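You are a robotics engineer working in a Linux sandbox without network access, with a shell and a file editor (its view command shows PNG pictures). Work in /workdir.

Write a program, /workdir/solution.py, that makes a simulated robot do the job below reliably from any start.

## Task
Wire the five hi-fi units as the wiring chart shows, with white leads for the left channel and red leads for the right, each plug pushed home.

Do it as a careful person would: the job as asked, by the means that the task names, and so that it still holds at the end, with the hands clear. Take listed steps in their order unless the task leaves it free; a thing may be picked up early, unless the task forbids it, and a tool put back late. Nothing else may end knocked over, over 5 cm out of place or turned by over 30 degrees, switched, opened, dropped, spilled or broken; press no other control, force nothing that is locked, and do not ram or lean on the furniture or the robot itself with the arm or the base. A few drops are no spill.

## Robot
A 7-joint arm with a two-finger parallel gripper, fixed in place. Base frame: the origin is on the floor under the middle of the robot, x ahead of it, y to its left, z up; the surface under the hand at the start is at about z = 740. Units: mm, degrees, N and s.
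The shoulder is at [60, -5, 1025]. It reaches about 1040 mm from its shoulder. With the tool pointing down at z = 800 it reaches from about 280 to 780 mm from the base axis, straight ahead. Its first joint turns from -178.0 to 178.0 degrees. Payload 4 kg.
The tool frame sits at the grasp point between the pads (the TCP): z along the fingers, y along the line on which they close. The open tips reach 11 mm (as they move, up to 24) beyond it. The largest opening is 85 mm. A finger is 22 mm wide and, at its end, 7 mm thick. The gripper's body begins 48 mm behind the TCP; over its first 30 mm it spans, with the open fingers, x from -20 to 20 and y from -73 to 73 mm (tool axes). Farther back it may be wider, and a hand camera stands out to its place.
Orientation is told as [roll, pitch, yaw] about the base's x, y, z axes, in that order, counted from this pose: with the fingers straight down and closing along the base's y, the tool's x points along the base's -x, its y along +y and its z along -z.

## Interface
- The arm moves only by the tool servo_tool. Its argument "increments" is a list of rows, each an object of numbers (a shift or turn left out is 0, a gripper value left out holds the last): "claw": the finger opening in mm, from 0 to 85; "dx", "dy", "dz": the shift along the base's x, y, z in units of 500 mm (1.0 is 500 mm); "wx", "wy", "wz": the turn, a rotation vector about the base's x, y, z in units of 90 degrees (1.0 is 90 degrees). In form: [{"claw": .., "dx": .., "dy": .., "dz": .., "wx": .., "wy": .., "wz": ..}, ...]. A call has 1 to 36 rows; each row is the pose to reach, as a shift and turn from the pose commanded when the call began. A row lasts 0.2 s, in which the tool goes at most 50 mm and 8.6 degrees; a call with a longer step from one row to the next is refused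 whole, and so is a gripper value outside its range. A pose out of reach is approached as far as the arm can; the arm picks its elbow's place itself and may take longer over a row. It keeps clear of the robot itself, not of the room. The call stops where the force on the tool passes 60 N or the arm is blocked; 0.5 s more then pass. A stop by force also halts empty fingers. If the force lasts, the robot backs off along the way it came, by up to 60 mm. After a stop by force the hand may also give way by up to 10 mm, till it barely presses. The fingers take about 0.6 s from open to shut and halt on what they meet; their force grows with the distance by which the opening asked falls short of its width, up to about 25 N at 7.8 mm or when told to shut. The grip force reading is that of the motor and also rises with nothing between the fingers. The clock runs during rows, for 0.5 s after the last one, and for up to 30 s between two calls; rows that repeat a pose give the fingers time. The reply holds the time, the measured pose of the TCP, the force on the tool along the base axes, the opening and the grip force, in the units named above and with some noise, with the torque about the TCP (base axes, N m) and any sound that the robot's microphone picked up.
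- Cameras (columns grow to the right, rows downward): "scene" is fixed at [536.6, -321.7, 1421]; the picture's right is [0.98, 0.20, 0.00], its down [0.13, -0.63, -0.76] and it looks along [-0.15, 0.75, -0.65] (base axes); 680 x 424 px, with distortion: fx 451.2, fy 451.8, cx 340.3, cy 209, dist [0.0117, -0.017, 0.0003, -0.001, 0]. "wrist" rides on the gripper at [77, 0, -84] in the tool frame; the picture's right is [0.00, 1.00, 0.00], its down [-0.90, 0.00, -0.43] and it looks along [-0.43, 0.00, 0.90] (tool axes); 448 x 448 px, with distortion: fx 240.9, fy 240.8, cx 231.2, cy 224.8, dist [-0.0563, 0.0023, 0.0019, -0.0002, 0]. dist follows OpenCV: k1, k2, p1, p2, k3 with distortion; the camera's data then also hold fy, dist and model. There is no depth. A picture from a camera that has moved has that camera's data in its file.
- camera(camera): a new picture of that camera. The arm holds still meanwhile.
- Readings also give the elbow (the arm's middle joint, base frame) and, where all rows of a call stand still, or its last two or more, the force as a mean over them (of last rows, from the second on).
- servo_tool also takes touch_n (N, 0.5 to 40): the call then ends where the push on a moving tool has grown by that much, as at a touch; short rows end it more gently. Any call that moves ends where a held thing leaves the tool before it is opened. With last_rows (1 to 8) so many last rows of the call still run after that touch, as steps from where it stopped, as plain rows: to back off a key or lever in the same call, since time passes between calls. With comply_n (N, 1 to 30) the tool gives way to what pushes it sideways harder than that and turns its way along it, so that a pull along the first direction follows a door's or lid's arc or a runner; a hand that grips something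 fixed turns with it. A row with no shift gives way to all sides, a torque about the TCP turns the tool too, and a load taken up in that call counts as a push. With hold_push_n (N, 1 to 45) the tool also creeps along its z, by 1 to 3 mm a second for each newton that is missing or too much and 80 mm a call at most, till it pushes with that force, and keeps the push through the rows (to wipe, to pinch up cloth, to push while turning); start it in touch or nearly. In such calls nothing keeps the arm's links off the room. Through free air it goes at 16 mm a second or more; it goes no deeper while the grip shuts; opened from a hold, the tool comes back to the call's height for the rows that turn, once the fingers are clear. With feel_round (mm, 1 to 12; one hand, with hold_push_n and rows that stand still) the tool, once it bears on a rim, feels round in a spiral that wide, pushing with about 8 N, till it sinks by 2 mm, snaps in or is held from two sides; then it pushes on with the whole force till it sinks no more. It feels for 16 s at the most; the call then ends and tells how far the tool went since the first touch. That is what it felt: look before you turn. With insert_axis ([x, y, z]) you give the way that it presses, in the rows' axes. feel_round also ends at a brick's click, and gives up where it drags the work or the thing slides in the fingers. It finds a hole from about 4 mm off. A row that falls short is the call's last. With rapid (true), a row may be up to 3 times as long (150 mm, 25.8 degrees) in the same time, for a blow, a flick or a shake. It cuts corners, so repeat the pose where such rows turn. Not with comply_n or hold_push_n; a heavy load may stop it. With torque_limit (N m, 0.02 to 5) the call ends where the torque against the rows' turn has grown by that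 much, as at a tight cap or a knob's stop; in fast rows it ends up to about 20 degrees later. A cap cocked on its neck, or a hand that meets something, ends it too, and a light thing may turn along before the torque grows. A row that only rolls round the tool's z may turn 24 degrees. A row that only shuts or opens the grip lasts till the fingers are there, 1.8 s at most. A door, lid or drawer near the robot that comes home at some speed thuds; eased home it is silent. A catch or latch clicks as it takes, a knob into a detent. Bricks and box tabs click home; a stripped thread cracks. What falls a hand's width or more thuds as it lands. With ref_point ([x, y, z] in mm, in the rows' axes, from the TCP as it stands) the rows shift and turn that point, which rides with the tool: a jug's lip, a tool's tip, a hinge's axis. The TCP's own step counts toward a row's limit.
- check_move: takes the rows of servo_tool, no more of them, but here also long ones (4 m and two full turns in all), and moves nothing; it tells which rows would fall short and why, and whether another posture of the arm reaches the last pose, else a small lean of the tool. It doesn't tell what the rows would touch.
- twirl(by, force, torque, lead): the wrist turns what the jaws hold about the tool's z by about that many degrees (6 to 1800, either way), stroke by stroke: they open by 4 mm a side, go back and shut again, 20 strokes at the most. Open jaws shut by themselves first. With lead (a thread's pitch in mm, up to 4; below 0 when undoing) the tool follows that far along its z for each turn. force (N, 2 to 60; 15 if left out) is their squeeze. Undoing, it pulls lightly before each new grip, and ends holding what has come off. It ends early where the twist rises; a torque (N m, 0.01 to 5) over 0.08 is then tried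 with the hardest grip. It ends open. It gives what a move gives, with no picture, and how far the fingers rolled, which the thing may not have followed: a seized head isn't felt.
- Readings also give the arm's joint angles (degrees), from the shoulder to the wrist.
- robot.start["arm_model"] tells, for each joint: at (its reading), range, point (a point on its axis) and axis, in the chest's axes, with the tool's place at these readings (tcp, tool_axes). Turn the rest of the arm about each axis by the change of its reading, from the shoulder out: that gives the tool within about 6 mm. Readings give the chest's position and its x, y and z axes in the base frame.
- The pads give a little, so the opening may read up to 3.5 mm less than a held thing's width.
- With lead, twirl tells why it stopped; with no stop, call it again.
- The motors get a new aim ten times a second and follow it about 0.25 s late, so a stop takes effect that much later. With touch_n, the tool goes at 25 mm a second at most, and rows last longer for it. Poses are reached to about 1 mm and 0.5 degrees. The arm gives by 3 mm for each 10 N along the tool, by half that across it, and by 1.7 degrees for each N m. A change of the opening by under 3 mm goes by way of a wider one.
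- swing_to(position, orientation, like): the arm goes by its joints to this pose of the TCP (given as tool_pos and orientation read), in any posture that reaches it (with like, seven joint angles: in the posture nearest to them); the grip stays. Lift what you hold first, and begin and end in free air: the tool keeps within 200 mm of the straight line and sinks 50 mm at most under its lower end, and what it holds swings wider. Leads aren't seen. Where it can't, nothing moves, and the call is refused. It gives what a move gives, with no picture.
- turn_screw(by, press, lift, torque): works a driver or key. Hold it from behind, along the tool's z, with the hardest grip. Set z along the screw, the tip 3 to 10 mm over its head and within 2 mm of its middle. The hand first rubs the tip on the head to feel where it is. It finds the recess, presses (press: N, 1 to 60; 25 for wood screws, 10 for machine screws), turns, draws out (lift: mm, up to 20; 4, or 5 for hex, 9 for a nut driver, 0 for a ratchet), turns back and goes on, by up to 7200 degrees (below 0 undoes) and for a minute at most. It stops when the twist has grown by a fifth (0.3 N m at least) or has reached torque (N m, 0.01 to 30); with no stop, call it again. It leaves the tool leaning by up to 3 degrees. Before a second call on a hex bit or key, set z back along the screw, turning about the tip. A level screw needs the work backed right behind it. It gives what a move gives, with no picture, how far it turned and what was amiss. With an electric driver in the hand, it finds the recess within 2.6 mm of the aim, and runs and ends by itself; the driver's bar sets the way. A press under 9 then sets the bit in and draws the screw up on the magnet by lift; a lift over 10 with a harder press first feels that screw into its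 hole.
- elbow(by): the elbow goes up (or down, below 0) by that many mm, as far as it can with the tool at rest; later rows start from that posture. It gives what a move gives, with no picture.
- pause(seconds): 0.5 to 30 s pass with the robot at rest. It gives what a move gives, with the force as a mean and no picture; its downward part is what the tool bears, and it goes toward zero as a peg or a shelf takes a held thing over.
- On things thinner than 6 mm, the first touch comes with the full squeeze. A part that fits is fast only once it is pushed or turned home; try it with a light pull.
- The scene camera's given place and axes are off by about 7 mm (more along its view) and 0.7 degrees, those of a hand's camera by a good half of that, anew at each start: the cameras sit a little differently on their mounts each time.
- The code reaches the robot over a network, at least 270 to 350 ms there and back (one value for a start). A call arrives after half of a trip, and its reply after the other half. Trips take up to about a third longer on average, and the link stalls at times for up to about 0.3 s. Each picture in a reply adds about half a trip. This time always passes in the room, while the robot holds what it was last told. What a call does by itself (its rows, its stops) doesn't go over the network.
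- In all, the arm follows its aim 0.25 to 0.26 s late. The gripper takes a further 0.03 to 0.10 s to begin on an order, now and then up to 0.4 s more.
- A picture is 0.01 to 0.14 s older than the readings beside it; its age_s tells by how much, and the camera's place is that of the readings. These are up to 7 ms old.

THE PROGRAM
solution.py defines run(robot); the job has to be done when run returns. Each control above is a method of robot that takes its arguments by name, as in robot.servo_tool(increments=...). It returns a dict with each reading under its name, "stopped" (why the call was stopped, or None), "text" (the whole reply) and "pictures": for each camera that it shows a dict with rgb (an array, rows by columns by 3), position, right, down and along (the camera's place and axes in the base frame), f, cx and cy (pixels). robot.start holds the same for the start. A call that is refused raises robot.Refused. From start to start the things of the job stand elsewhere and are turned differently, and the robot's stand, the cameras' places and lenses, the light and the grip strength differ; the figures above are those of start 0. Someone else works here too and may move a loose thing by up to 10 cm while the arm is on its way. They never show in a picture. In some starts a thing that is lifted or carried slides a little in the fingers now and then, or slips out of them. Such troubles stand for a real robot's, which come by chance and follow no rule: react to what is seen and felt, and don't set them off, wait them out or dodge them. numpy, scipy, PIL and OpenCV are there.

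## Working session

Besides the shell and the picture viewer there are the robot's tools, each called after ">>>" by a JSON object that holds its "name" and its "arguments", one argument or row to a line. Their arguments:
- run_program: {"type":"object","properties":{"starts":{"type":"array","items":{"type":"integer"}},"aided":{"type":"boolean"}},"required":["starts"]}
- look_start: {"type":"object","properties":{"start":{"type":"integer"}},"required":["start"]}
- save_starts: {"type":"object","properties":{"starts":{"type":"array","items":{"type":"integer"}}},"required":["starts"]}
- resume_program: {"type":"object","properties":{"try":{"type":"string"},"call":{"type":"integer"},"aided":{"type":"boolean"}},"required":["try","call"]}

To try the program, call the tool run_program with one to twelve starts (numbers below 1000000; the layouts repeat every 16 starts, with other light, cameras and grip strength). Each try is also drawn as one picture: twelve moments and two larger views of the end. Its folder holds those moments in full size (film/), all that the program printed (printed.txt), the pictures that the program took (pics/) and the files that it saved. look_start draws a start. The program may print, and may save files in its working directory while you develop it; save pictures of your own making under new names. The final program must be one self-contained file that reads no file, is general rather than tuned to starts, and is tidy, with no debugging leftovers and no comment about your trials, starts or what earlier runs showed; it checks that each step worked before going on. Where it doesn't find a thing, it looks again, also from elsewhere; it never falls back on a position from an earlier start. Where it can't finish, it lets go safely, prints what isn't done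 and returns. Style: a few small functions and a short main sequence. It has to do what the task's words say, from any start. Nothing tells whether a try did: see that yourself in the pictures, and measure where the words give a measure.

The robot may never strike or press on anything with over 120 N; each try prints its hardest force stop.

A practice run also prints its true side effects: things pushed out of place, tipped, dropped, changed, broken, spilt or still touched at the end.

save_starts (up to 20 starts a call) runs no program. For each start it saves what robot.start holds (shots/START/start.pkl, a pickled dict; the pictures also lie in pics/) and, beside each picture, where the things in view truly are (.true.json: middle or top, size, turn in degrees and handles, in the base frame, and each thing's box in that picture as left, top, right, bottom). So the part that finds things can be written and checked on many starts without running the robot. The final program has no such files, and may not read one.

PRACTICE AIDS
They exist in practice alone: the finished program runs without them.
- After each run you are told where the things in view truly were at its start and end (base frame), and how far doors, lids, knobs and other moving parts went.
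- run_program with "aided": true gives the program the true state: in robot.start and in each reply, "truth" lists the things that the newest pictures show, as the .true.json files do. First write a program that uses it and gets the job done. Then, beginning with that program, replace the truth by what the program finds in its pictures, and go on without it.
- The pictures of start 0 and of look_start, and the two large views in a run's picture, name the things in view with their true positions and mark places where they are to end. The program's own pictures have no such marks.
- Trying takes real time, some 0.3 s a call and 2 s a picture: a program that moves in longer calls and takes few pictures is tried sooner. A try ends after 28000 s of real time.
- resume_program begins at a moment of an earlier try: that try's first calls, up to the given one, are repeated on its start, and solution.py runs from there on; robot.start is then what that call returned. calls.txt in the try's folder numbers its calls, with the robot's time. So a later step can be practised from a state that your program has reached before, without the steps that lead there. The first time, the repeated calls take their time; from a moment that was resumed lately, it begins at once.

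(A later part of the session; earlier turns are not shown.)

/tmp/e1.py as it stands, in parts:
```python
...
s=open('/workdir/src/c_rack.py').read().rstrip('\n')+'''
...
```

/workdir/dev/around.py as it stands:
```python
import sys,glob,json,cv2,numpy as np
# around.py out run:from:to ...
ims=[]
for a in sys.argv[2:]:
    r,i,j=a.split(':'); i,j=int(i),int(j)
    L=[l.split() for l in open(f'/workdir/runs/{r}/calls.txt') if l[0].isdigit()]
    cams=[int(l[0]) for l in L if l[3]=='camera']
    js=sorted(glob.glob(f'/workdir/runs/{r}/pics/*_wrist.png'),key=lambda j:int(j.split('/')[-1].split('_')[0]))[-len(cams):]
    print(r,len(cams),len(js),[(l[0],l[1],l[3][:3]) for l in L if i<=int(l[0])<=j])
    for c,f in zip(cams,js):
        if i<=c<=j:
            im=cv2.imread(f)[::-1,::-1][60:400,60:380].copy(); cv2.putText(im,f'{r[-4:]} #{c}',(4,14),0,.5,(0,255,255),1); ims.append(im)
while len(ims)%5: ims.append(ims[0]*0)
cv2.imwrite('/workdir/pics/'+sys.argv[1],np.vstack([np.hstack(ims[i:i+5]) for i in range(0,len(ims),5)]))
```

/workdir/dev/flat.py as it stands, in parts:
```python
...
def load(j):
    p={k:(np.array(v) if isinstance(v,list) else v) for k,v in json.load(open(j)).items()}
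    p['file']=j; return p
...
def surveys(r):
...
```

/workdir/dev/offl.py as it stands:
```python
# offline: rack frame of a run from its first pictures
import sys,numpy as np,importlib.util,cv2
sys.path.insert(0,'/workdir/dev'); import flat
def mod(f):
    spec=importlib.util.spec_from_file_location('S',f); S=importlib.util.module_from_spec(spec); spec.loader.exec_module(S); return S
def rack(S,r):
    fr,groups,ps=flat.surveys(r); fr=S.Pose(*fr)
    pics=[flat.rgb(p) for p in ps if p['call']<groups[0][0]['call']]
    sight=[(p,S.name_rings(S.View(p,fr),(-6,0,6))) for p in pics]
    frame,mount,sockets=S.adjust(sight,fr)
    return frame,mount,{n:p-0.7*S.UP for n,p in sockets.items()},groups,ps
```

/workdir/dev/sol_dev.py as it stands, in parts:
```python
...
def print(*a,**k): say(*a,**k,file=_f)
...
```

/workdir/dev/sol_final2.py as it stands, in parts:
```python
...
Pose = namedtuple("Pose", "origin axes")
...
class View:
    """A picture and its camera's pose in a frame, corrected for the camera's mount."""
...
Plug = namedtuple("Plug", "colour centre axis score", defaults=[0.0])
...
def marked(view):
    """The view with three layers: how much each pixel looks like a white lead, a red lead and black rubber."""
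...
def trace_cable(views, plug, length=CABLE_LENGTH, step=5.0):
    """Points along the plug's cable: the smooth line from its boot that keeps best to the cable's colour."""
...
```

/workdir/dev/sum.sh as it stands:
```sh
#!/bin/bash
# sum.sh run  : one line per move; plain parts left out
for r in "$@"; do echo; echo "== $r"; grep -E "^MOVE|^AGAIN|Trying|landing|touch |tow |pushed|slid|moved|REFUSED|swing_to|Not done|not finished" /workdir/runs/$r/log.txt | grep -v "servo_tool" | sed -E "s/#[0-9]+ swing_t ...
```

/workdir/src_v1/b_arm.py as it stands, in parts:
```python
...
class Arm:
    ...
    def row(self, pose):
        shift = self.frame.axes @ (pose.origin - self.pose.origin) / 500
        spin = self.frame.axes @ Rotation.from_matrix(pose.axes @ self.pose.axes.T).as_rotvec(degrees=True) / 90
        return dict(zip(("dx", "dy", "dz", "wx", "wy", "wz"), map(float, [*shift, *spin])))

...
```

```bash
cd /workdir && cat > dev/t3.py <<'EOF'
import pickle,glob,numpy as np
for f in sorted(glob.glob('/workdir/runs/01[3-9]*/d.pkl')+glob.glob('/workdir/runs/02[01]*/d.pkl')):
    D=pickle.load(open(f,'rb'))
    xs=[(p[1][0],s['att'],p[0],round(p[1][1]),round(float(p[3]),2)) for s in D['survey'] for l in s['leads'] for p in l[1]]
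    if xs:
        m=min(xs); print(f.split('/')[-2],len(D['survey']),round(m[0]),m[1:])
EOF
python3 dev/t3.py; grep -h "tow " runs/01[3-9]*/log.txt runs/02[01]*/log.txt | wc -l;  for r in runs/01[5-9]* runs/02[01]*; do [ -f $r/log.txt ] && dev/sum.sh $(basename $r) | grep -E "tow" | sed "s/^/$(basename $r)/" | cut -c1-200; done
```

```text
013_start10 18 -161 (0, 'white', 274, 0.88)
013_start2 46 -202 (16, 'red', 138, 0.85)
013_start7 19 -177 (3, 'red', -256, 0.91)
013_start9 46 -186 (21, 'white', 252, 0.94)
014_start10 25 -161 (9, 'white', 273, 0.86)
014_start2 29 -150 (1, 'red', -287, 0.82)
014_start7 21 -176 (1, 'red', -255, 0.89)
014_start9 30 -152 (29, 'white', 277, 0.89)
018_start10 21 -240 (14, 'red', -143, 0.85)
018_start2 22 -241 (12, 'white', -163, 0.88)
018_start3 26 -241 (18, 'red', -246, 0.82)
018_start9 24 -238 (18, 'red', -97, 0.87)
019_start32 21 -240 (13, 'white', -173, 0.84)
019_start33 21 -240 (16, 'red', -257, 0.85)
019_start36 21 -235 (12, 'white', -64, 0.87)
019_start37 21 -239 (15, 'red', -112, 0.85)
019_start38 24 -241 (18, 'red', -101, 0.88)
019_start40 19 -242 (10, 'red', -146, 0.83)
019_start43 22 -241 (7, 'red', 148, 0.9)
019_start46 22 -246 (5, 'red', -181, 0.84)
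020_start12 30 -255 (12, 'red', 180, 0.95)
020_start13 25 -240 (20, 'white', -180, 0.68)
020_start15 35 -245 (14, 'red', 181, 0.87)
020_start7 30 -239 (20, 'red', -95, 0.92)
021_start11 29 -240 (8, 'red', 155, 0.89)
021_start15 33 -241 (22, 'white', -265, 0.87)
021_start4 31 -245 (24, 'white', -55, 0.89)
021_start7 40 -253 (13, 'white', 43, 0.97)
121
018_start3 0 r [-132 163] 0 0.84 PARK landing [1.14, 39, 7, 23, 1] tow 0.5 [-239 134 743] 39 [-295 167 747] touch 1.2 > r [-142 201] [-178 196] 12 0.9 > r [-132 163] [-176 166] -11 0.88 
018_start9 9 w [20 342] -12 0.66 40 tow 1.33 [-166 366 743] 89 [-295 300 747] > w [30 381] [-98 346] 3 0.69 > w [20 342] [-127 239] -19 0.87 
018_start9 20 r [-208 -141] -13 0.86 -50 landing [0.59, -38, 5, 23, 1] tow 0.13 [-258 -124 743] -24 [-284 -85 747] > r [-208 -141] [-232 -101] -15 0.85 
019_start37 17 r [-216 -108] -18 0.77 -39 landing [0.66, -46, 1, 23, 1] tow 0.14 [-263 -99 743] -11 [-281 -61 747] > r [-216 -108] [-234 -71] -14 0.83 
019_start38 5 w [-133 202] 63 0.94 PARK landing [0.66, 22, 0, 23, 1] tow 0.34 [-204 67 743] 57 [-295 110 747] > w [-133 202] [-164 190] 30 0.96 > w [-173 231] [-202 225] 61 0.98 > r [-65 271] [-74 262
019_start38 10 w [-167 -220] 3 0.91 PARK landing [1.41, 2, -2, 23, 1] tow 0.32 [-290 -228 743] 8 [-295 -222 747] touch 2.3 > w [-167 -220] [-176 -219] 0 0.94 
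020_start12 10 r [-126 210] -36 0.86 253 tow 0.11 [-162 234 743] -35 [-281 242 747] > r [-126 210] [-238 222] -33 0.93 
020_start13 23 w [-59 -214] 26 0.52 -109 landing [0.83, -50, 4, 15, 1] tow 0.65 [-98 -230 743] 18 [-282 -248 747] touch 4.4 > w [-106 -262] [-109 -281] -54 0.52 > w [-59 -214] [-112 -242] -15 0.88 
020_start15 8 r [-182 164] 30 0.9 167 landing [1.17, 37, 1, 23, 1] tow 0.27 [-254 116 743] 33 [-295 149 747] > r [-103 30] [-171 52] -12 0.89 > r [-182 164] [-213 177] 28 0.7 > r [-188 185] [-194 200]
020_start15 12 r [-214 174] 33 0.64 167 landing [2.08, -70, -4, 11, 1] tow 0.31 [-295 128 743] 22 [-295 147 747] 
020_start15 13 r [-208 175] 17 0.78 167 landing [1.62, -50, 2, 23, 1] tow 0.71 [-253 158 743] 23 [-287 167 747] touch 3.1 > r [-208 175] [-245 181] 10 0.87 > r [-191 199] [-197 205] 45 0.48 
020_start15 16 r [-245 181] 9 0.87 167 tow 0.34 [-286 170 743] 25 [-280 160 747] 
020_start15 25 w [-78 -231] 18 0.86 -258 tow 0.03 [-128 -248 743] 23 [-293 -252 747] > w [-142 -173] [-220 -203] 6 0.9 > w [-78 -231] [-236 -238] 14 0.92 
020_start15 27 r [-21 -307] -39 0.41 -136 tow 0.1 [-73 -294 743] 2 [-295 -263 747] > r [-21 -307] [-25 -307] -22 0.36 
020_start15 28 r [-25 -307] -22 0.36 -136 landing [2.23, -65, -3, 23, 0] tow 0.13 [-96 -293 743] -2 [-295 -275 747] > r [-25 -307] [-24 -302] -48 0.44 
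020_start15 29 r [-24 -302] -48 0.44 -136 tow 0.08 [-61 -271 743] -26 [-287 -265 747] touch 25.9 Trying again: the fingers came down on something 
020_start15 30 r [-22 -306] -42 0.9 -136 tow 0.16 [-81 -263 743] -18 [-295 -266 747] > r [-22 -306] [-196 -281] -24 0.86 
020_start7 14 r [-192 189] -39 0.96 259 tow 0.15 [-225 216 743] -42 [-276 238 747] > r [-192 189] [-214 206] -36 0.94 
020_start7 28 r [-221 -126] 5 0.69 -227 landing [0.61, -32, -6, 23, 1] tow 0.14 [-279 -129 743] 8 [-294 -167 747] > r [-221 -126] [-236 -161] 1 0.88 
021_start11 10 w [-46 48] -24 0.92 49 tow 0.34 [-183 103 743] -19 [-295 93 747] 
021_start15 7 r [-80 122] -2 0.94 166 landing [1.63, -34, -4, 23, 1] tow 0.12 [-158 122 743] 4 [-295 85 747] > r [-80 122] [-85 133] 10 0.82 
021_start15 21 w [-69 -257] 10 0.89 -258 tow 0.34 [-111 -265 743] 16 [-283 -268 747] touch 3.4 > w [-142 -174] [-209 -201] -3 0.89 > w [-69 -257] [-241 -265] -5 0.87 > r [-56 -288] [-52 -273] -12 0.84
021_start15 31 r [-212 -132] -20 0.77 -45 landing [1.18, -34, 7, 23, 1] tow 0.13 [-263 -116 743] -22 [-285 -77 747] > r [-212 -132] [-233 -93] -20 0.86 
021_start4 7 r [-181 155] -33 0.84 PARK tow 0.09 [-217 178 743] -30 [-281 179 747] > r [-181 155] [-239 143] -54 0.89 
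021_start7 5 r [-92 120] -9 0.86 168 landing [1.71, -19, -2, 23, 1] tow 0.11 [-154 129 743] -8 [-295 129 747] 
021_start7 6 r [-95 121] -11 0.8 168 landing [1.23, -1, -2, 23, 1] tow 0.29 [-220 147 743] -14 [-295 141 747] > r [-128 26] [-177 59] -22 0.88 > r [-95 121] [-167 139] 5 0.91 
021_start7 12 w [-51 45] -21 0.89 46 tow 0.02 [-91 60 743] -22 [-283 71 747] > w [-79 282] [-118 249] 24 0.96 > w [-51 45] [-253 43] -59 0.97 > r [-194 194] [-201 201] -36 0.71 
021_start7 16 w [-50 53] -15 0.88 46 landing [0.47, -34, -7, 23, 0] tow 0.67 [-217 94 743] -7 [-295 90 747] > w [-129 256] [-175 232] 39 0.98 > w [-50 53] [-126 76] 1 0.89 
021_start7 19 r [-196 194] -39 0.74 259 landing [0.76, 51, -7, 23, 1] tow 0.11 [-234 223 743] -40 [-278 254 747] > r [-196 194] [-209 218] -31 0.93 
021_start7 22 r [-132 262] -18 0.91 259 tow 0.14 [-177 279 743] -36 [-288 276 747] > r [-132 262] [-206 239] -30 0.94 
021_start7 37 r [-189 277] 5 0.86 259 tow 0.07 [-231 278 743] -21 [-283 272 747] > r [-189 277] [-198 251] -19 0.89 
```

```bash
cd /workdir && cat > dev/t4.py <<'EOF'
from offl import *
import pickle,glob,os,sys
from scipy.spatial.distance import cdist
S=mod('/workdir/dev/sol_final2.py')
out=[]
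for f in sorted(glob.glob('/workdir/runs/01[89]*/d.pkl')+glob.glob('/workdir/runs/02[01]*/d.pkl'))[int(sys.argv[1])::2]:
    r=f.split('/')[-2]; D=pickle.load(open(f,'rb')); _,_,ps=flat.surveys(r); frame=S.Pose(*D['frame']); row=[]
    for s in D['survey']:
        half=[l for l in s['leads'] if len(l[3])==1 and len(l[1])==1]
        if not half: continue
        vs=[S.marked(S.View(flat.rgb(p),frame,D['mount'])) for p in [p for p in ps if p['call']<=s['call']][-s['n']:]]
        for l in half:
            boot=D['sockets'][l[3][0]]*[1,1,0]+[-45,0,743]
            miss=lambda p:round(cdist(S.trace_cable(vs,S.Plug(*p))[-12:],[boot]).min())
            own=miss(l[1][0]); oth=[miss(p) for m in s['leads'] if m is not l and m[0]==l[0] for p in m[1] if np.linalg.norm(p[1]-boot)<390]
            row.append(f"{s['att']}{l[0][0]}:{own}/{min(oth,default=999)}")
    print(r,' '.join(row),flush=True)
EOF
cd dev && (OMP_NUM_THREADS=1 python3 t4.py 0 > /tmp/a0 & OMP_NUM_THREADS=1 python3 t4.py 1 > /tmp/a1; wait; cat /tmp/a0 /tmp/a1)
```

```text
018_start10 3w:6/160 5r:9/103 7r:2/404 9w:9/116 13w:5/210 15r:11/504 17w:10/999 19r:8/999
018_start3 3w:4/112 4w:3/189 6r:7/299 8w:10/104 9w:9/104 11r:5/171 15w:11/96 16w:2/95 17w:11/98 19r:3/385 22w:11/999 24r:8/999
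019_start32 2w:6/113 4r:9/162 6r:5/403 8w:11/153 13r:6/253 15r:12/999 17w:5/505 19w:9/999
019_start36 1w:3/230 2w:5/231 4r:8/112 6r:2/114 8w:8/319 13r:5/281 15r:12/999 17w:5/564 19w:13/999
019_start38 1w:6/133 3r:10/78 5r:9/138 6r:10/137 8w:8/136 14r:286/436 16w:1/229 19w:89/999 22r:9/999
019_start43 2w:6/149 5r:9/274 7w:7/120 9r:3/134 13w:229/96 15r:126/471 18w:6/999 20r:3/999
020_start12 2w:6/111 3w:4/111 7r:292/246 13w:7/93 15r:5/373 16r:6/372 20r:4/242 21r:7/241 23w:3/554 24w:13/554 27r:11/999 29w:5/999
020_start15 3w:5/73 4w:72/73 11w:8/109 21r:2/141 27r:6/540 28r:4/475 29r:10/485 30r:2/493 31r:7/492 33w:5/205 34w:6/207
021_start11 3w:6/146 7r:9/275 13w:7/119 16r:2/135 17r:11/131 21w:43/94 23r:120/464 24r:99/471 27w:6/999 29r:3/999
021_start4 4w:6/231 10r:10/111 13r:2/390 16w:8/106 23r:6/474 24r:6/488 26r:11/999 27r:3/999 29w:4/571 31w:1/999
018_start2 2w:4/150 3w:4/233 5r:8/262 7r:3/389 9w:8/110 13r:6/473 15w:2/168 18r:78/999 20w:6/999
018_start9 2w:4/162 4r:8/129 6r:5/404 11w:8/102 14w:5/203 16r:3/462 19w:87/999 22r:8/999
019_start33 2w:3/229 4r:7/122 6r:0/400 8w:8/83 13w:12/89 15w:7/999 17r:4/578 19r:81/999
019_start37 2w:4/417 4r:11/168 7w:5/117 9r:9/354 11r:3/656 13w:11/435 16w:5/999 19r:3/999
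019_start40 1w:4/235 3r:9/27 5r:5/156 7w:6/115 11w:11/88 13w:6/999 15r:12/515 17r:1/999
019_start46 4w:5/231 6w:53/322 8r:3/167 10r:8/85 13w:74/125 15r:7/383 17r:6/999 18r:5/999 20w:7/999
020_start13 2w:3/9 3w:14/92 7r:9/137 10r:4/407 12w:7/97 17w:7/503 18w:5/504 20r:11/504 22r:86/999 25w:102/999
020_start7 2w:3/116 3w:10/115 7r:6/152 11w:10/97 16r:5/409 22w:12/76 23w:1/76 25w:5/999 27r:10/531 30r:3/999
021_start15 4w:3/73 9r:7/282 13w:8/108 14w:8/110 17r:5/408 24r:9/368 26w:5/203 27w:4/207 30w:53/999 33r:7/999
021_start7 3w:6/118 8r:6/159 18w:5/96 29w:9/74 32w:6/999 34r:10/540 36r:4/584 39r:8/999
```

```bash
cd /workdir && python3 dev/around.py t1.png 024_start3215:254:257 024_start3215:289:360 024_start3215:378:402 | cut -c1-1500
```

```text
024_start3215 190 190 [('254', '442.5', 'che'), ('255', '443.8', 'ser'), ('256', '444.1', 'cam'), ('257', '444.6', 'che')]
024_start3215 190 190 [('289', '498.4', 'che'), ('290', '500.7', 'ser'), ('291', '501.1', 'cam'), ('292', '501.6', 'che'), ('293', '504.6', 'ser'), ('294', '504.9', 'cam'), ('295', '505.4', 'che'), ('296', '507.8', 'ser'), ('297', '508.1', 'cam'), ('298', '511.2', 'che'), ('299', '515.2', 'ser'), ('300', '519.5', 'ser'), ('301', '521.1', 'ser'), ('302', '521.5', 'cam'), ('303', '523.2', 'ser'), ('304', '526.4', 'ser'), ('305', '526.8', 'cam'), ('306', '529.1', 'ser'), ('307', '531.6', 'ser'), ('308', '531.9', 'cam'), ('309', '533.7', 'ser'), ('310', '536.1', 'ser'), ('311', '536.5', 'cam'), ('312', '538.6', 'ser'), ('313', '539.9', 'ser'), ('314', '541.4', 'ser'), ('315', '545.4', 'ser'), ('316', '545.7', 'che'), ('317', '548.1', 'ser'), ('318', '548.4', 'cam'), ('319', '549.0', 'che'), ('320', '551.2', 'ser'), ('321', '551.5', 'cam'), ('322', '552.1', 'che'), ('323', '554.3', 'ser'), ('324', '554.6', 'cam'),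 ('325', '555.2', 'che'), ('326', '557.4', 'ser'), ('327', '557.7', 'cam'), ('328', '558.2', 'che'), ('329', '560.9', 'ser'), ('330', '561.2', 'cam'), ('331', '561.7', 'che'), ('332', '563.8', 'ser'), ('333', '564.1', 'cam'), ('334', '564.6', 'che'), ('335', '566.4', 'ser'), ('336', '566.8', 'cam'), ('337', '572.6', 'che'), ('338', '574.2', 'ser'), ('339', '578.4', 'ser'), ('340', '579.9', 'ser'), ('341', '580.2', 'cam'), ('342', '582.0', 'ser'), ('343', '585.9', 'ser'), ('344', '586.2', 'cam'), ('345', '588.5', 'ser'), ('346', '591.0', 'ser'), ('347', '591.3', 'cam'), ('
024_start3215 190 190 [('378', '638.8', 'ser'), ('379', '640.2', 'ser'), ('380', '640.5', 'cam'), ('381', '642.3', 'ser'), ('382', '645.4', 'ser'), ('383', '645.7', 'cam'), ('384', '647.4', 'ser'), ('385', '650.5', 'ser'), ('386', '650.8', 'cam'), ('387', '652.9', 'ser'), ('388', '655.3', 'ser'), ('389', '655.6', 'cam'), ('390', '657.3', 'ser'), ('391', '659.8', 'ser'), ('392', '660.1', 'cam'), ('393', '668.6', 'ser'), ('394', '669.6', 'ser'), ('395', '671.8', 'ser'), ('396', '673.2', 'ser'), ('397', '678.3', 'ser'), ('398', '678.6', 'che'), ('399', '680.0', 'ser'), ('400', '680.3', 'cam'), ('401', '680.9', 'che'), ('402', '683.2', 'ser')]
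```

View /workdir/pics/t1.png

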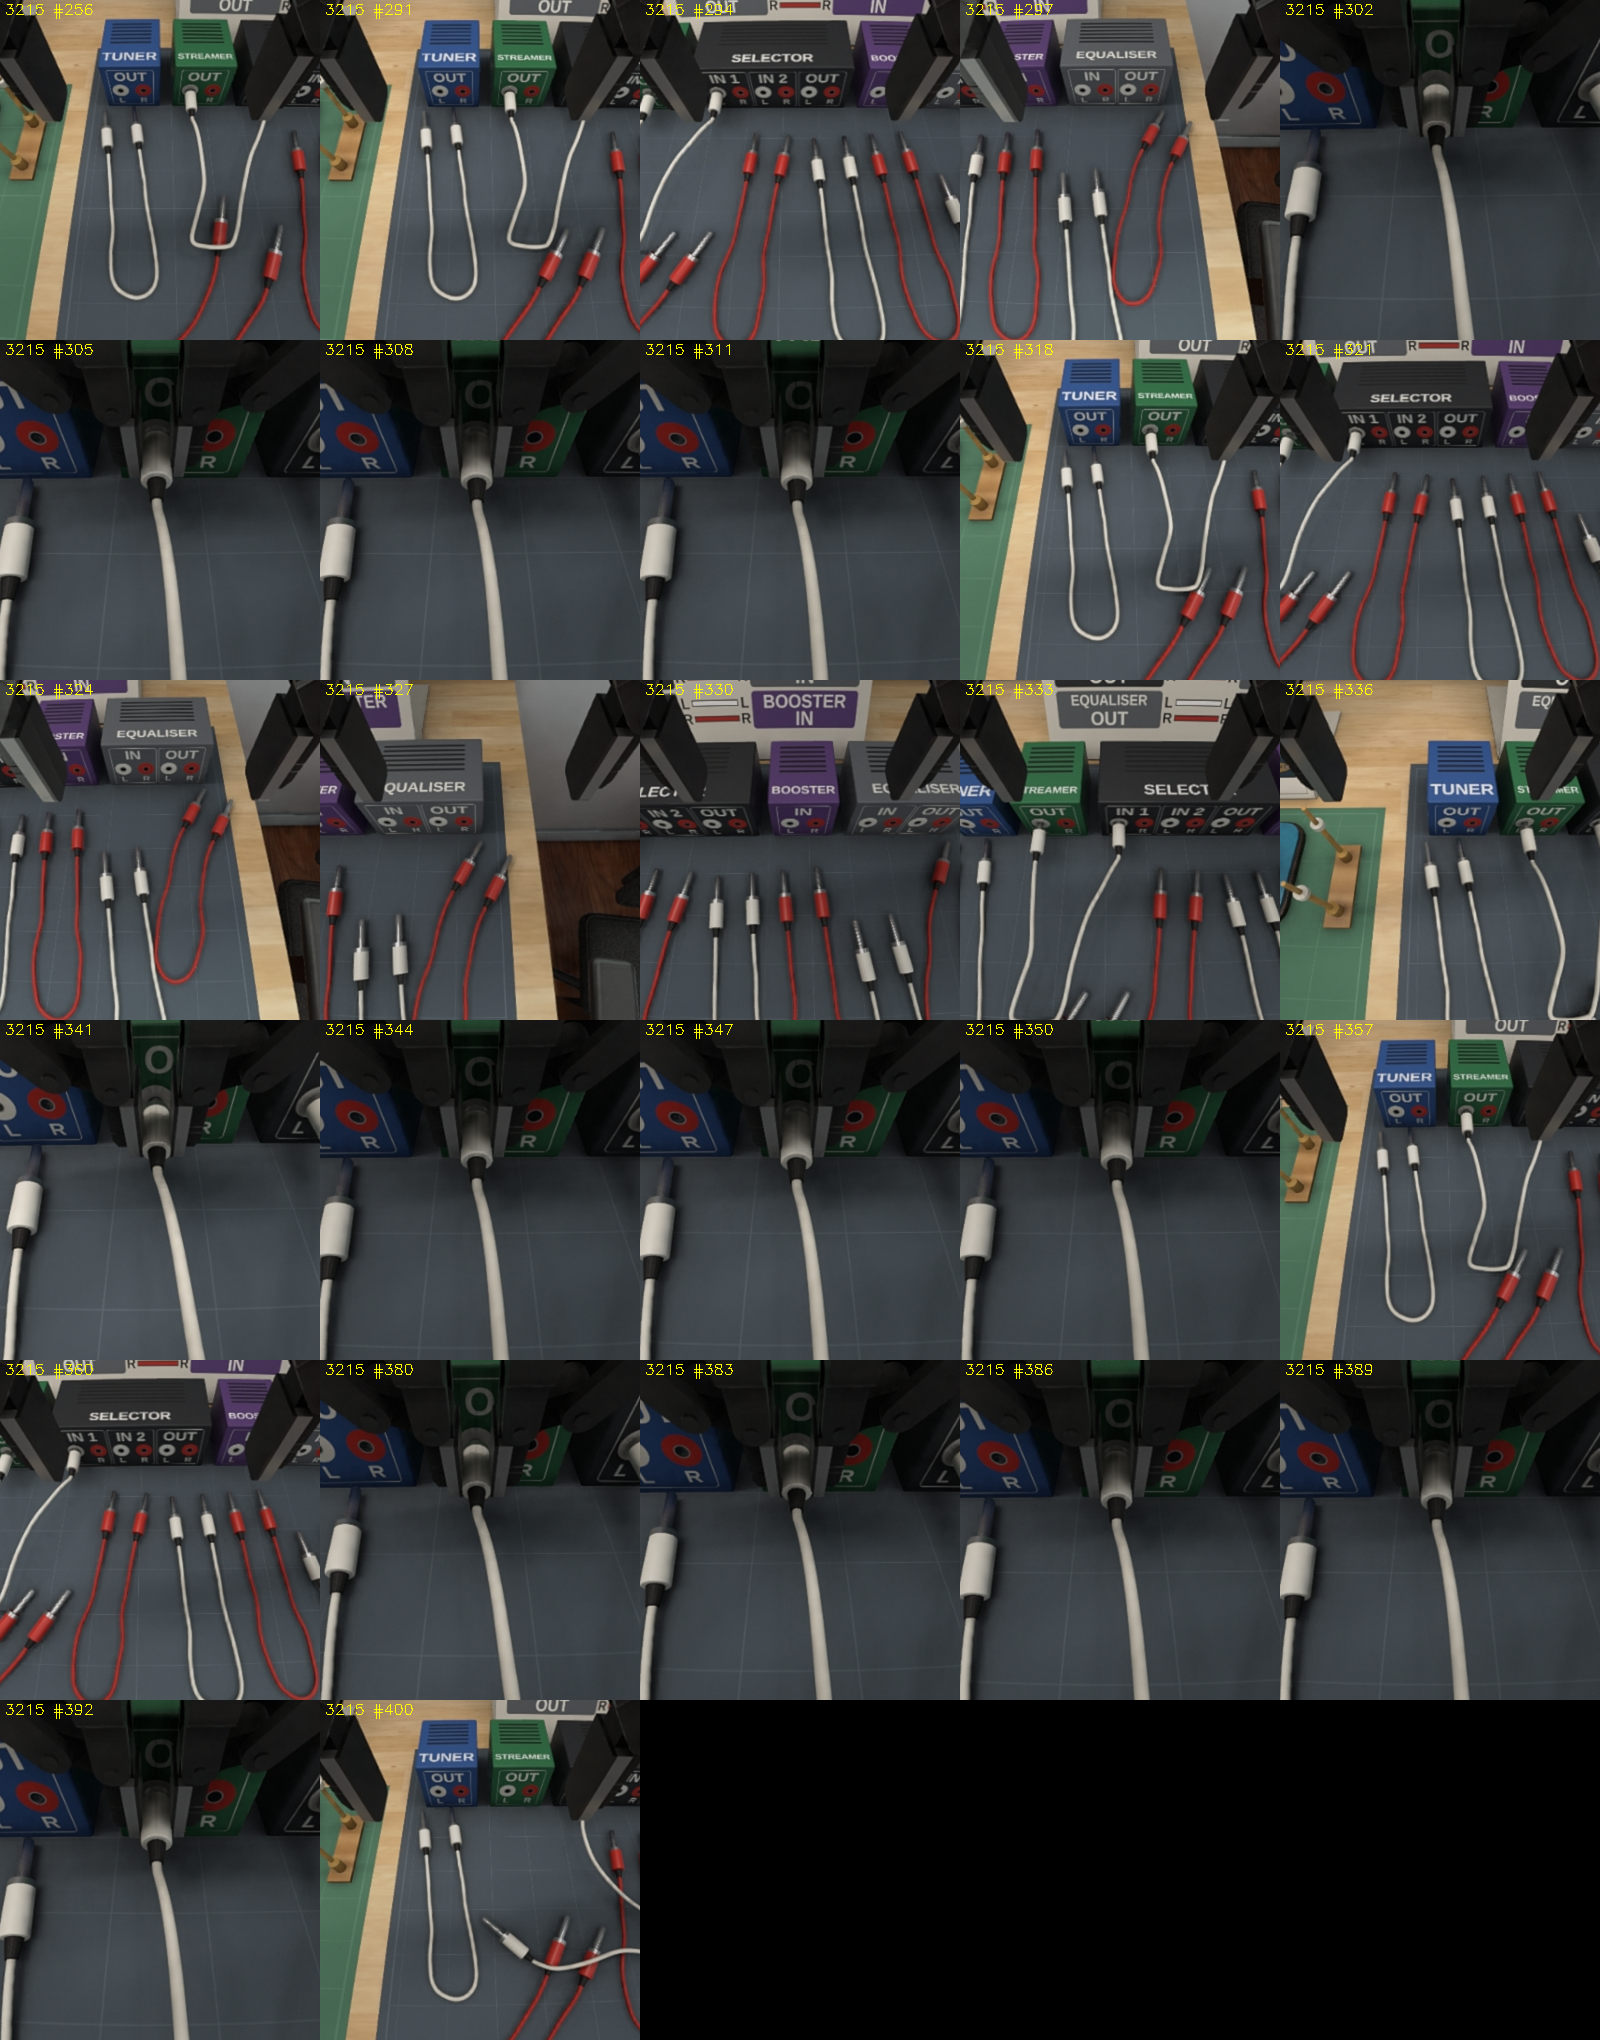

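```bash
cd /workdir && cat > dev/t5.py <<'EOF'
import glob,collections,numpy as np
H=collections.Counter()
for f in sorted(glob.glob('/workdir/runs/01[89]*/log.txt')+glob.glob('/workdir/runs/02[01]*/log.txt')):
    L=[eval(l.split('seats')[1]) for l in open(f) if l.startswith('   seats')]
    for s in L: H.update(s)
    print(f.split('/')[-2],min(x for x in L[-1] if x is not None),max(x for x in L[-1] if x is not None),end='; ')
print(); print(sorted((k,v) for k,v in H.items() if k is not None),H[None])
EOF
python3 dev/t5.py; grep -h -A3 "^AGAIN" runs/02[01]*/log.txt | head -5; for r in runs/02[01]*; do dev/sum.sh $(basename $r) | grep -o "AGAIN.*" | cut -c1-200; done; cat dev/xfault.py
```

```text
018_start10 -18.5 -17.5; 018_start2 -18.5 -17.0; 018_start3 -18.5 -17.0; 018_start9 -18.5 -17.0; 019_start32 -18.5 -17.0; 019_start33 -19.0 -17.5; 019_start36 -18.5 -17.5; 019_start37 -19.0 -17.5; 019_start38 -18.5 -17.0; 019_start40 -18.5 -17.0; 019_start43 -19.5 -17.0; 019_start46 -18.0 -17.0; 020_start12 -18.0 -17.0; 020_start13 -19.0 -17.0; 020_start15 -18.5 -16.5; 020_start7 -18.5 -17.0; 021_start11 -18.5 -17.0; 021_start15 -19.0 -16.0; 021_start4 -19.0 -17.0; 021_start7 -18.0 -17.0; 
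[(-37.5, 3), (-37.0, 2), (-36.5, 1), (-35.5, 1), (-33.5, 2), (-31.0, 3), (-30.5, 1), (-29.0, 1), (-20.0, 3), (-19.5, 54), (-19.0, 191), (-18.5, 582), (-18.0, 1347), (-17.5, 1166), (-17.0, 325), (-16.5, 45), (-16.0, 4)] 46
AGAIN ('selector', 'IN 1', 'white')
  #147 servo_tool t=277 [535.0, -96.4, 872.9] [-0.2, -9.9, -0.2] F [-0.1, -0.5, 0.5] gap 23.9 q [-48, 42, -57, 103, -132, -49, -29] 
  #148 servo_tool t=282 [549.3, -95.8, 793.4] [0.0, -9.8, -0.2] F [0.4, -0.1, 0.2] gap 23.9 q [-42, 50, -49, 104, -122, -41, -36] 
  #149 servo_tool t=283 [549.1, -95.3, 793.6] [0.1, -9.9, -0.1] F [-0.45, 0.87, 0.03] gap 14.2 q [-42, 50, -49, 104, -122, -41, -36] 
--
AGAIN slid [-0.8 -0.9 0] pushed [-19.2 0.4 0.1] True 
AGAIN slid [0.2 -0.1 -0.8] pushed [-32.6 0.3 0.6] False slid [0.2 -0.1 0] Trying: injected door drop Trying again: the fingers do not hold the right thing > r [-110 164] [-50 163] 1 0.86 
AGAIN slid [-0.5 -0.1 0] OK 
AGAIN slid [-3.2 -0.4 -1.5] pushed [-41 -0.2 0.4] False slid [-4.8 5 -3.4] Trying again: the plug sits badly in the fingers > r [-91 24] [-103 30] -9 0.89 > r [-110 167] [-182 164] 30 0.9 
AGAIN slid [-1.8 -0.1 -1.9] pushed [-19.8 0.2 0.7] True 
AGAIN slid [-2.8 -0.5 -0.4] pushed [-31.2 0.1 0.3] False slid [-0.2 -0.1 0.8] Trying: injected door drop Trying again: the fingers do not hold the right thing > r [-110 167] [-56 164] 0 0.86 
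AGAIN slid [-0.2 -0.2 0.4] OK 
AGAIN slid [-1 -0.2 0.8] pushed [-29.9 -0.6 0.1] False slid [0 0 0.4] pushed [-19.8 -0.5 0.3] True > r [-223 198] [-212 202] 24 0.63 
AGAIN slid [1.2 -0.1 0.4] OK 
AGAIN slid [1.2 -0.1 0] pushed [-19.2 0.5 -0.2] True > r [-220 154] [-209 163] -35 0.86 
AGAIN slid [-0.8 -0.5 -0.4] pushed [-19.5 0.4 0.2] True 
AGAIN slid [-0.8 -0.1 0] pushed [-19.7 1 0.8] True > w [-103 87] [-94 80] -27 0.97 > r [-204 160] [-189 160] -39 0.87 
AGAIN slid [-0.5 -0.1 0] OK 
AGAIN slid [0.2 -0.1 0] OK > r [-217 182] [-201 188] -48 0.92 

# ---- fault injection (development only)
_carry, _push_home, _rough = carry, push_home, rough_rack
_F = {'carry': 0, 'push': 0, 'rough': 0}
def rough_rack(pictures):
    _F['rough'] += 1
    r = _rough(pictures)
    print('ROUGH', None if r is None else (r.origin.round(), round(heading(r.axes[:, 0]))))
    return r
def carry(arm, held, socket):
    _F['carry'] += 1
    if _F['carry'] in (3, 6, 12, 17):
        lifted = shifted(arm.aim, [-6, 0, CARRYING_HEIGHT - compose(arm.aim, held).origin[2]])
        mid = between(lifted, hand_for(held, [AT_THE_DOOR - 20, socket[1], CARRYING_HEIGHT]), 0.6)
        arm.go(lifted, mid, step=(15, 25)); arm.grip(24); arm.grip(0)
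        raise Trouble('injected drop')
    _carry(arm, held, socket)
def push_home(arm, held, socket):
    _F['push'] += 1
    at = lambda depth: hand_for(held, socket + depth * AHEAD)
    if _F['push'] in (8, 13):
        arm.move(at(AT_THE_DOOR), step=5); arm.grip(24); arm.grip(0); print('Trying: injected door drop'); return False
    if _F['push'] in (1, 10):
        arm.move(at(AT_THE_DOOR), at(-41), at(-33 if _F['push'] == 1 else -27), step=(5, 2, 2), touch_n=7); print('Trying: injected half push'); return True
    return _push_home(arm, held, socket)
```

```bash
cd /workdir && python3 - <<'EOF'
import glob,re,numpy as np
# forces at the end of park / let_go calls; any stop lines in PARK moves
for f in sorted(glob.glob('/workdir/runs/01[89]*/log.txt')+glob.glob('/workdir/runs/02[01]*/log.txt')):
    T=open(f).read().split('MOVE ')[1:]
    for t in T:
        if 'PARK' in t.split('\n')[0] and ' tow ' not in t:
            L=[l for l in t.split('touch ')[-1].split('\n') if 'servo_tool' in l]
            k=[i for i,l in enumerate(L) if 'gap 1' in l]
            F=[(np.linalg.norm(eval(re.search(r'F (\[.*?\])',L[i]).group(1))).round(1), 'stopped' in L[i]) for i in k[:5]]
            print(' '.join(f"{a}{'S' if b else ''}" for a,b in F),end=' | ')
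EOF
```

```text
1.0 0.5 0.6 0.5 | 0.5 1.0 0.7 0.9 | 0.9 0.6 0.6 | 1.0 1.0 0.8 | 1.4 0.4 0.9 0.9 | 0.2 1.1 0.8 1.3 | 0.4 0.3 0.6 | 1.0 0.8 0.8S | 0.8 0.7 1.0 | 0.5 0.5 1.2 0.9 | 0.9 1.0 1.6 1.4 | 0.4 0.8 1.6 1.1 | 0.7 0.8 0.3 | 3.9 0.5 1.0 1.7S |  | 0.9 1.4 1.2 | 1.1 1.1 3.2S | 0.6 1.5 0.9 1.2 | 0.9 1.0 0.4 | 0.8 0.7 1.0 | 0.8 0.9 1.0 | 0.8 0.6 0.9 | 0.7 0.5 0.7 | 0.3 0.9 1.2 | 0.7 0.7 0.8 1.5S | 0.7 0.8 1.3 0.7 | 0.8 0.5 0.9 | 0.9 1.1 0.2 | 0.8 0.8 0.5 0.6 | 0.8 1.1 0.5 0.9 | 0.8 0.7 0.8S | 0.7 0.7 0.7 | 0.6 1.2 0.9 0.6 | 1.1 0.6 1.0 | 0.1 1.0 0.4 1.0S | 0.6 0.9 0.4 | 0.5 0.7 0.5 | 0.3 0.4 1.4 0.5 | 0.9 1.0 1.0 | 0.7 0.8 0.9 | 0.9 0.9 0.3 | 0.6 1.3 1.0S | 0.7 0.6 1.3 | 0.7 0.6 2.0 | 0.7 0.9 1.7S | 0.4 0.6 0.6 | 0.8 0.6 0.9 0.5 | 0.8 0.6 1.0 | 0.3 0.5 0.9 0.7 | 0.8 0.9 0.5 | 1.0 0.9 0.6 | 0.9 0.4 1.8S | 0.7 0.5 0.8 | 0.8 0.7 0.5 | 1.1 1.1 0.5 | 0.9 1.0 0.9S | 0.4 0.9 0.4 0.9 | 0.7 0.9 0.7 3.2S | 0.9 0.5 0.5 | 1.2 2.0 1.3S | 0.7 0.8 0.8 | 1.5 1.0 1.4S | 0.6 0.6 0.4 1.3S | 0.4 1.2 0.7 | 1.3 0.6 0.9 1.2S | 0.8 1.1 0.6 | 1.2 0.7 0.9 | 0.7 0.7 0.9S | 1.1 0.9 0.5 0.8 | 1.1 0.6 0.6 | 0.9 0.8 1.1S | 0.6 1.0 1.1 | 1.0 1.0 1.1 3.8S | 0.6 1.1 1.2 | 0.9 0.4 0.4 0.6S | 0.3 0.9 0.7 1.4 | 0.4 0.3 0.3 | 0.7 0.4 0.8 | 1.1 0.7 1.3 | 1.2 1.5 1.1 0.4 | 1.1 0.1 0.2 0.4 |  | 0.2 2.9S | 1.6 1.6 0.9 1.0 | 0.9 0.6 1.3S | 1.1 0.9 0.6 | 1.0 0.8 0.7 1.1S | 0.4 0.7 0.7S | 0.6 0.7 0.9 0.8S | 0.9 0.7 1.2 | 0.5 0.6 0.9 | 
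```

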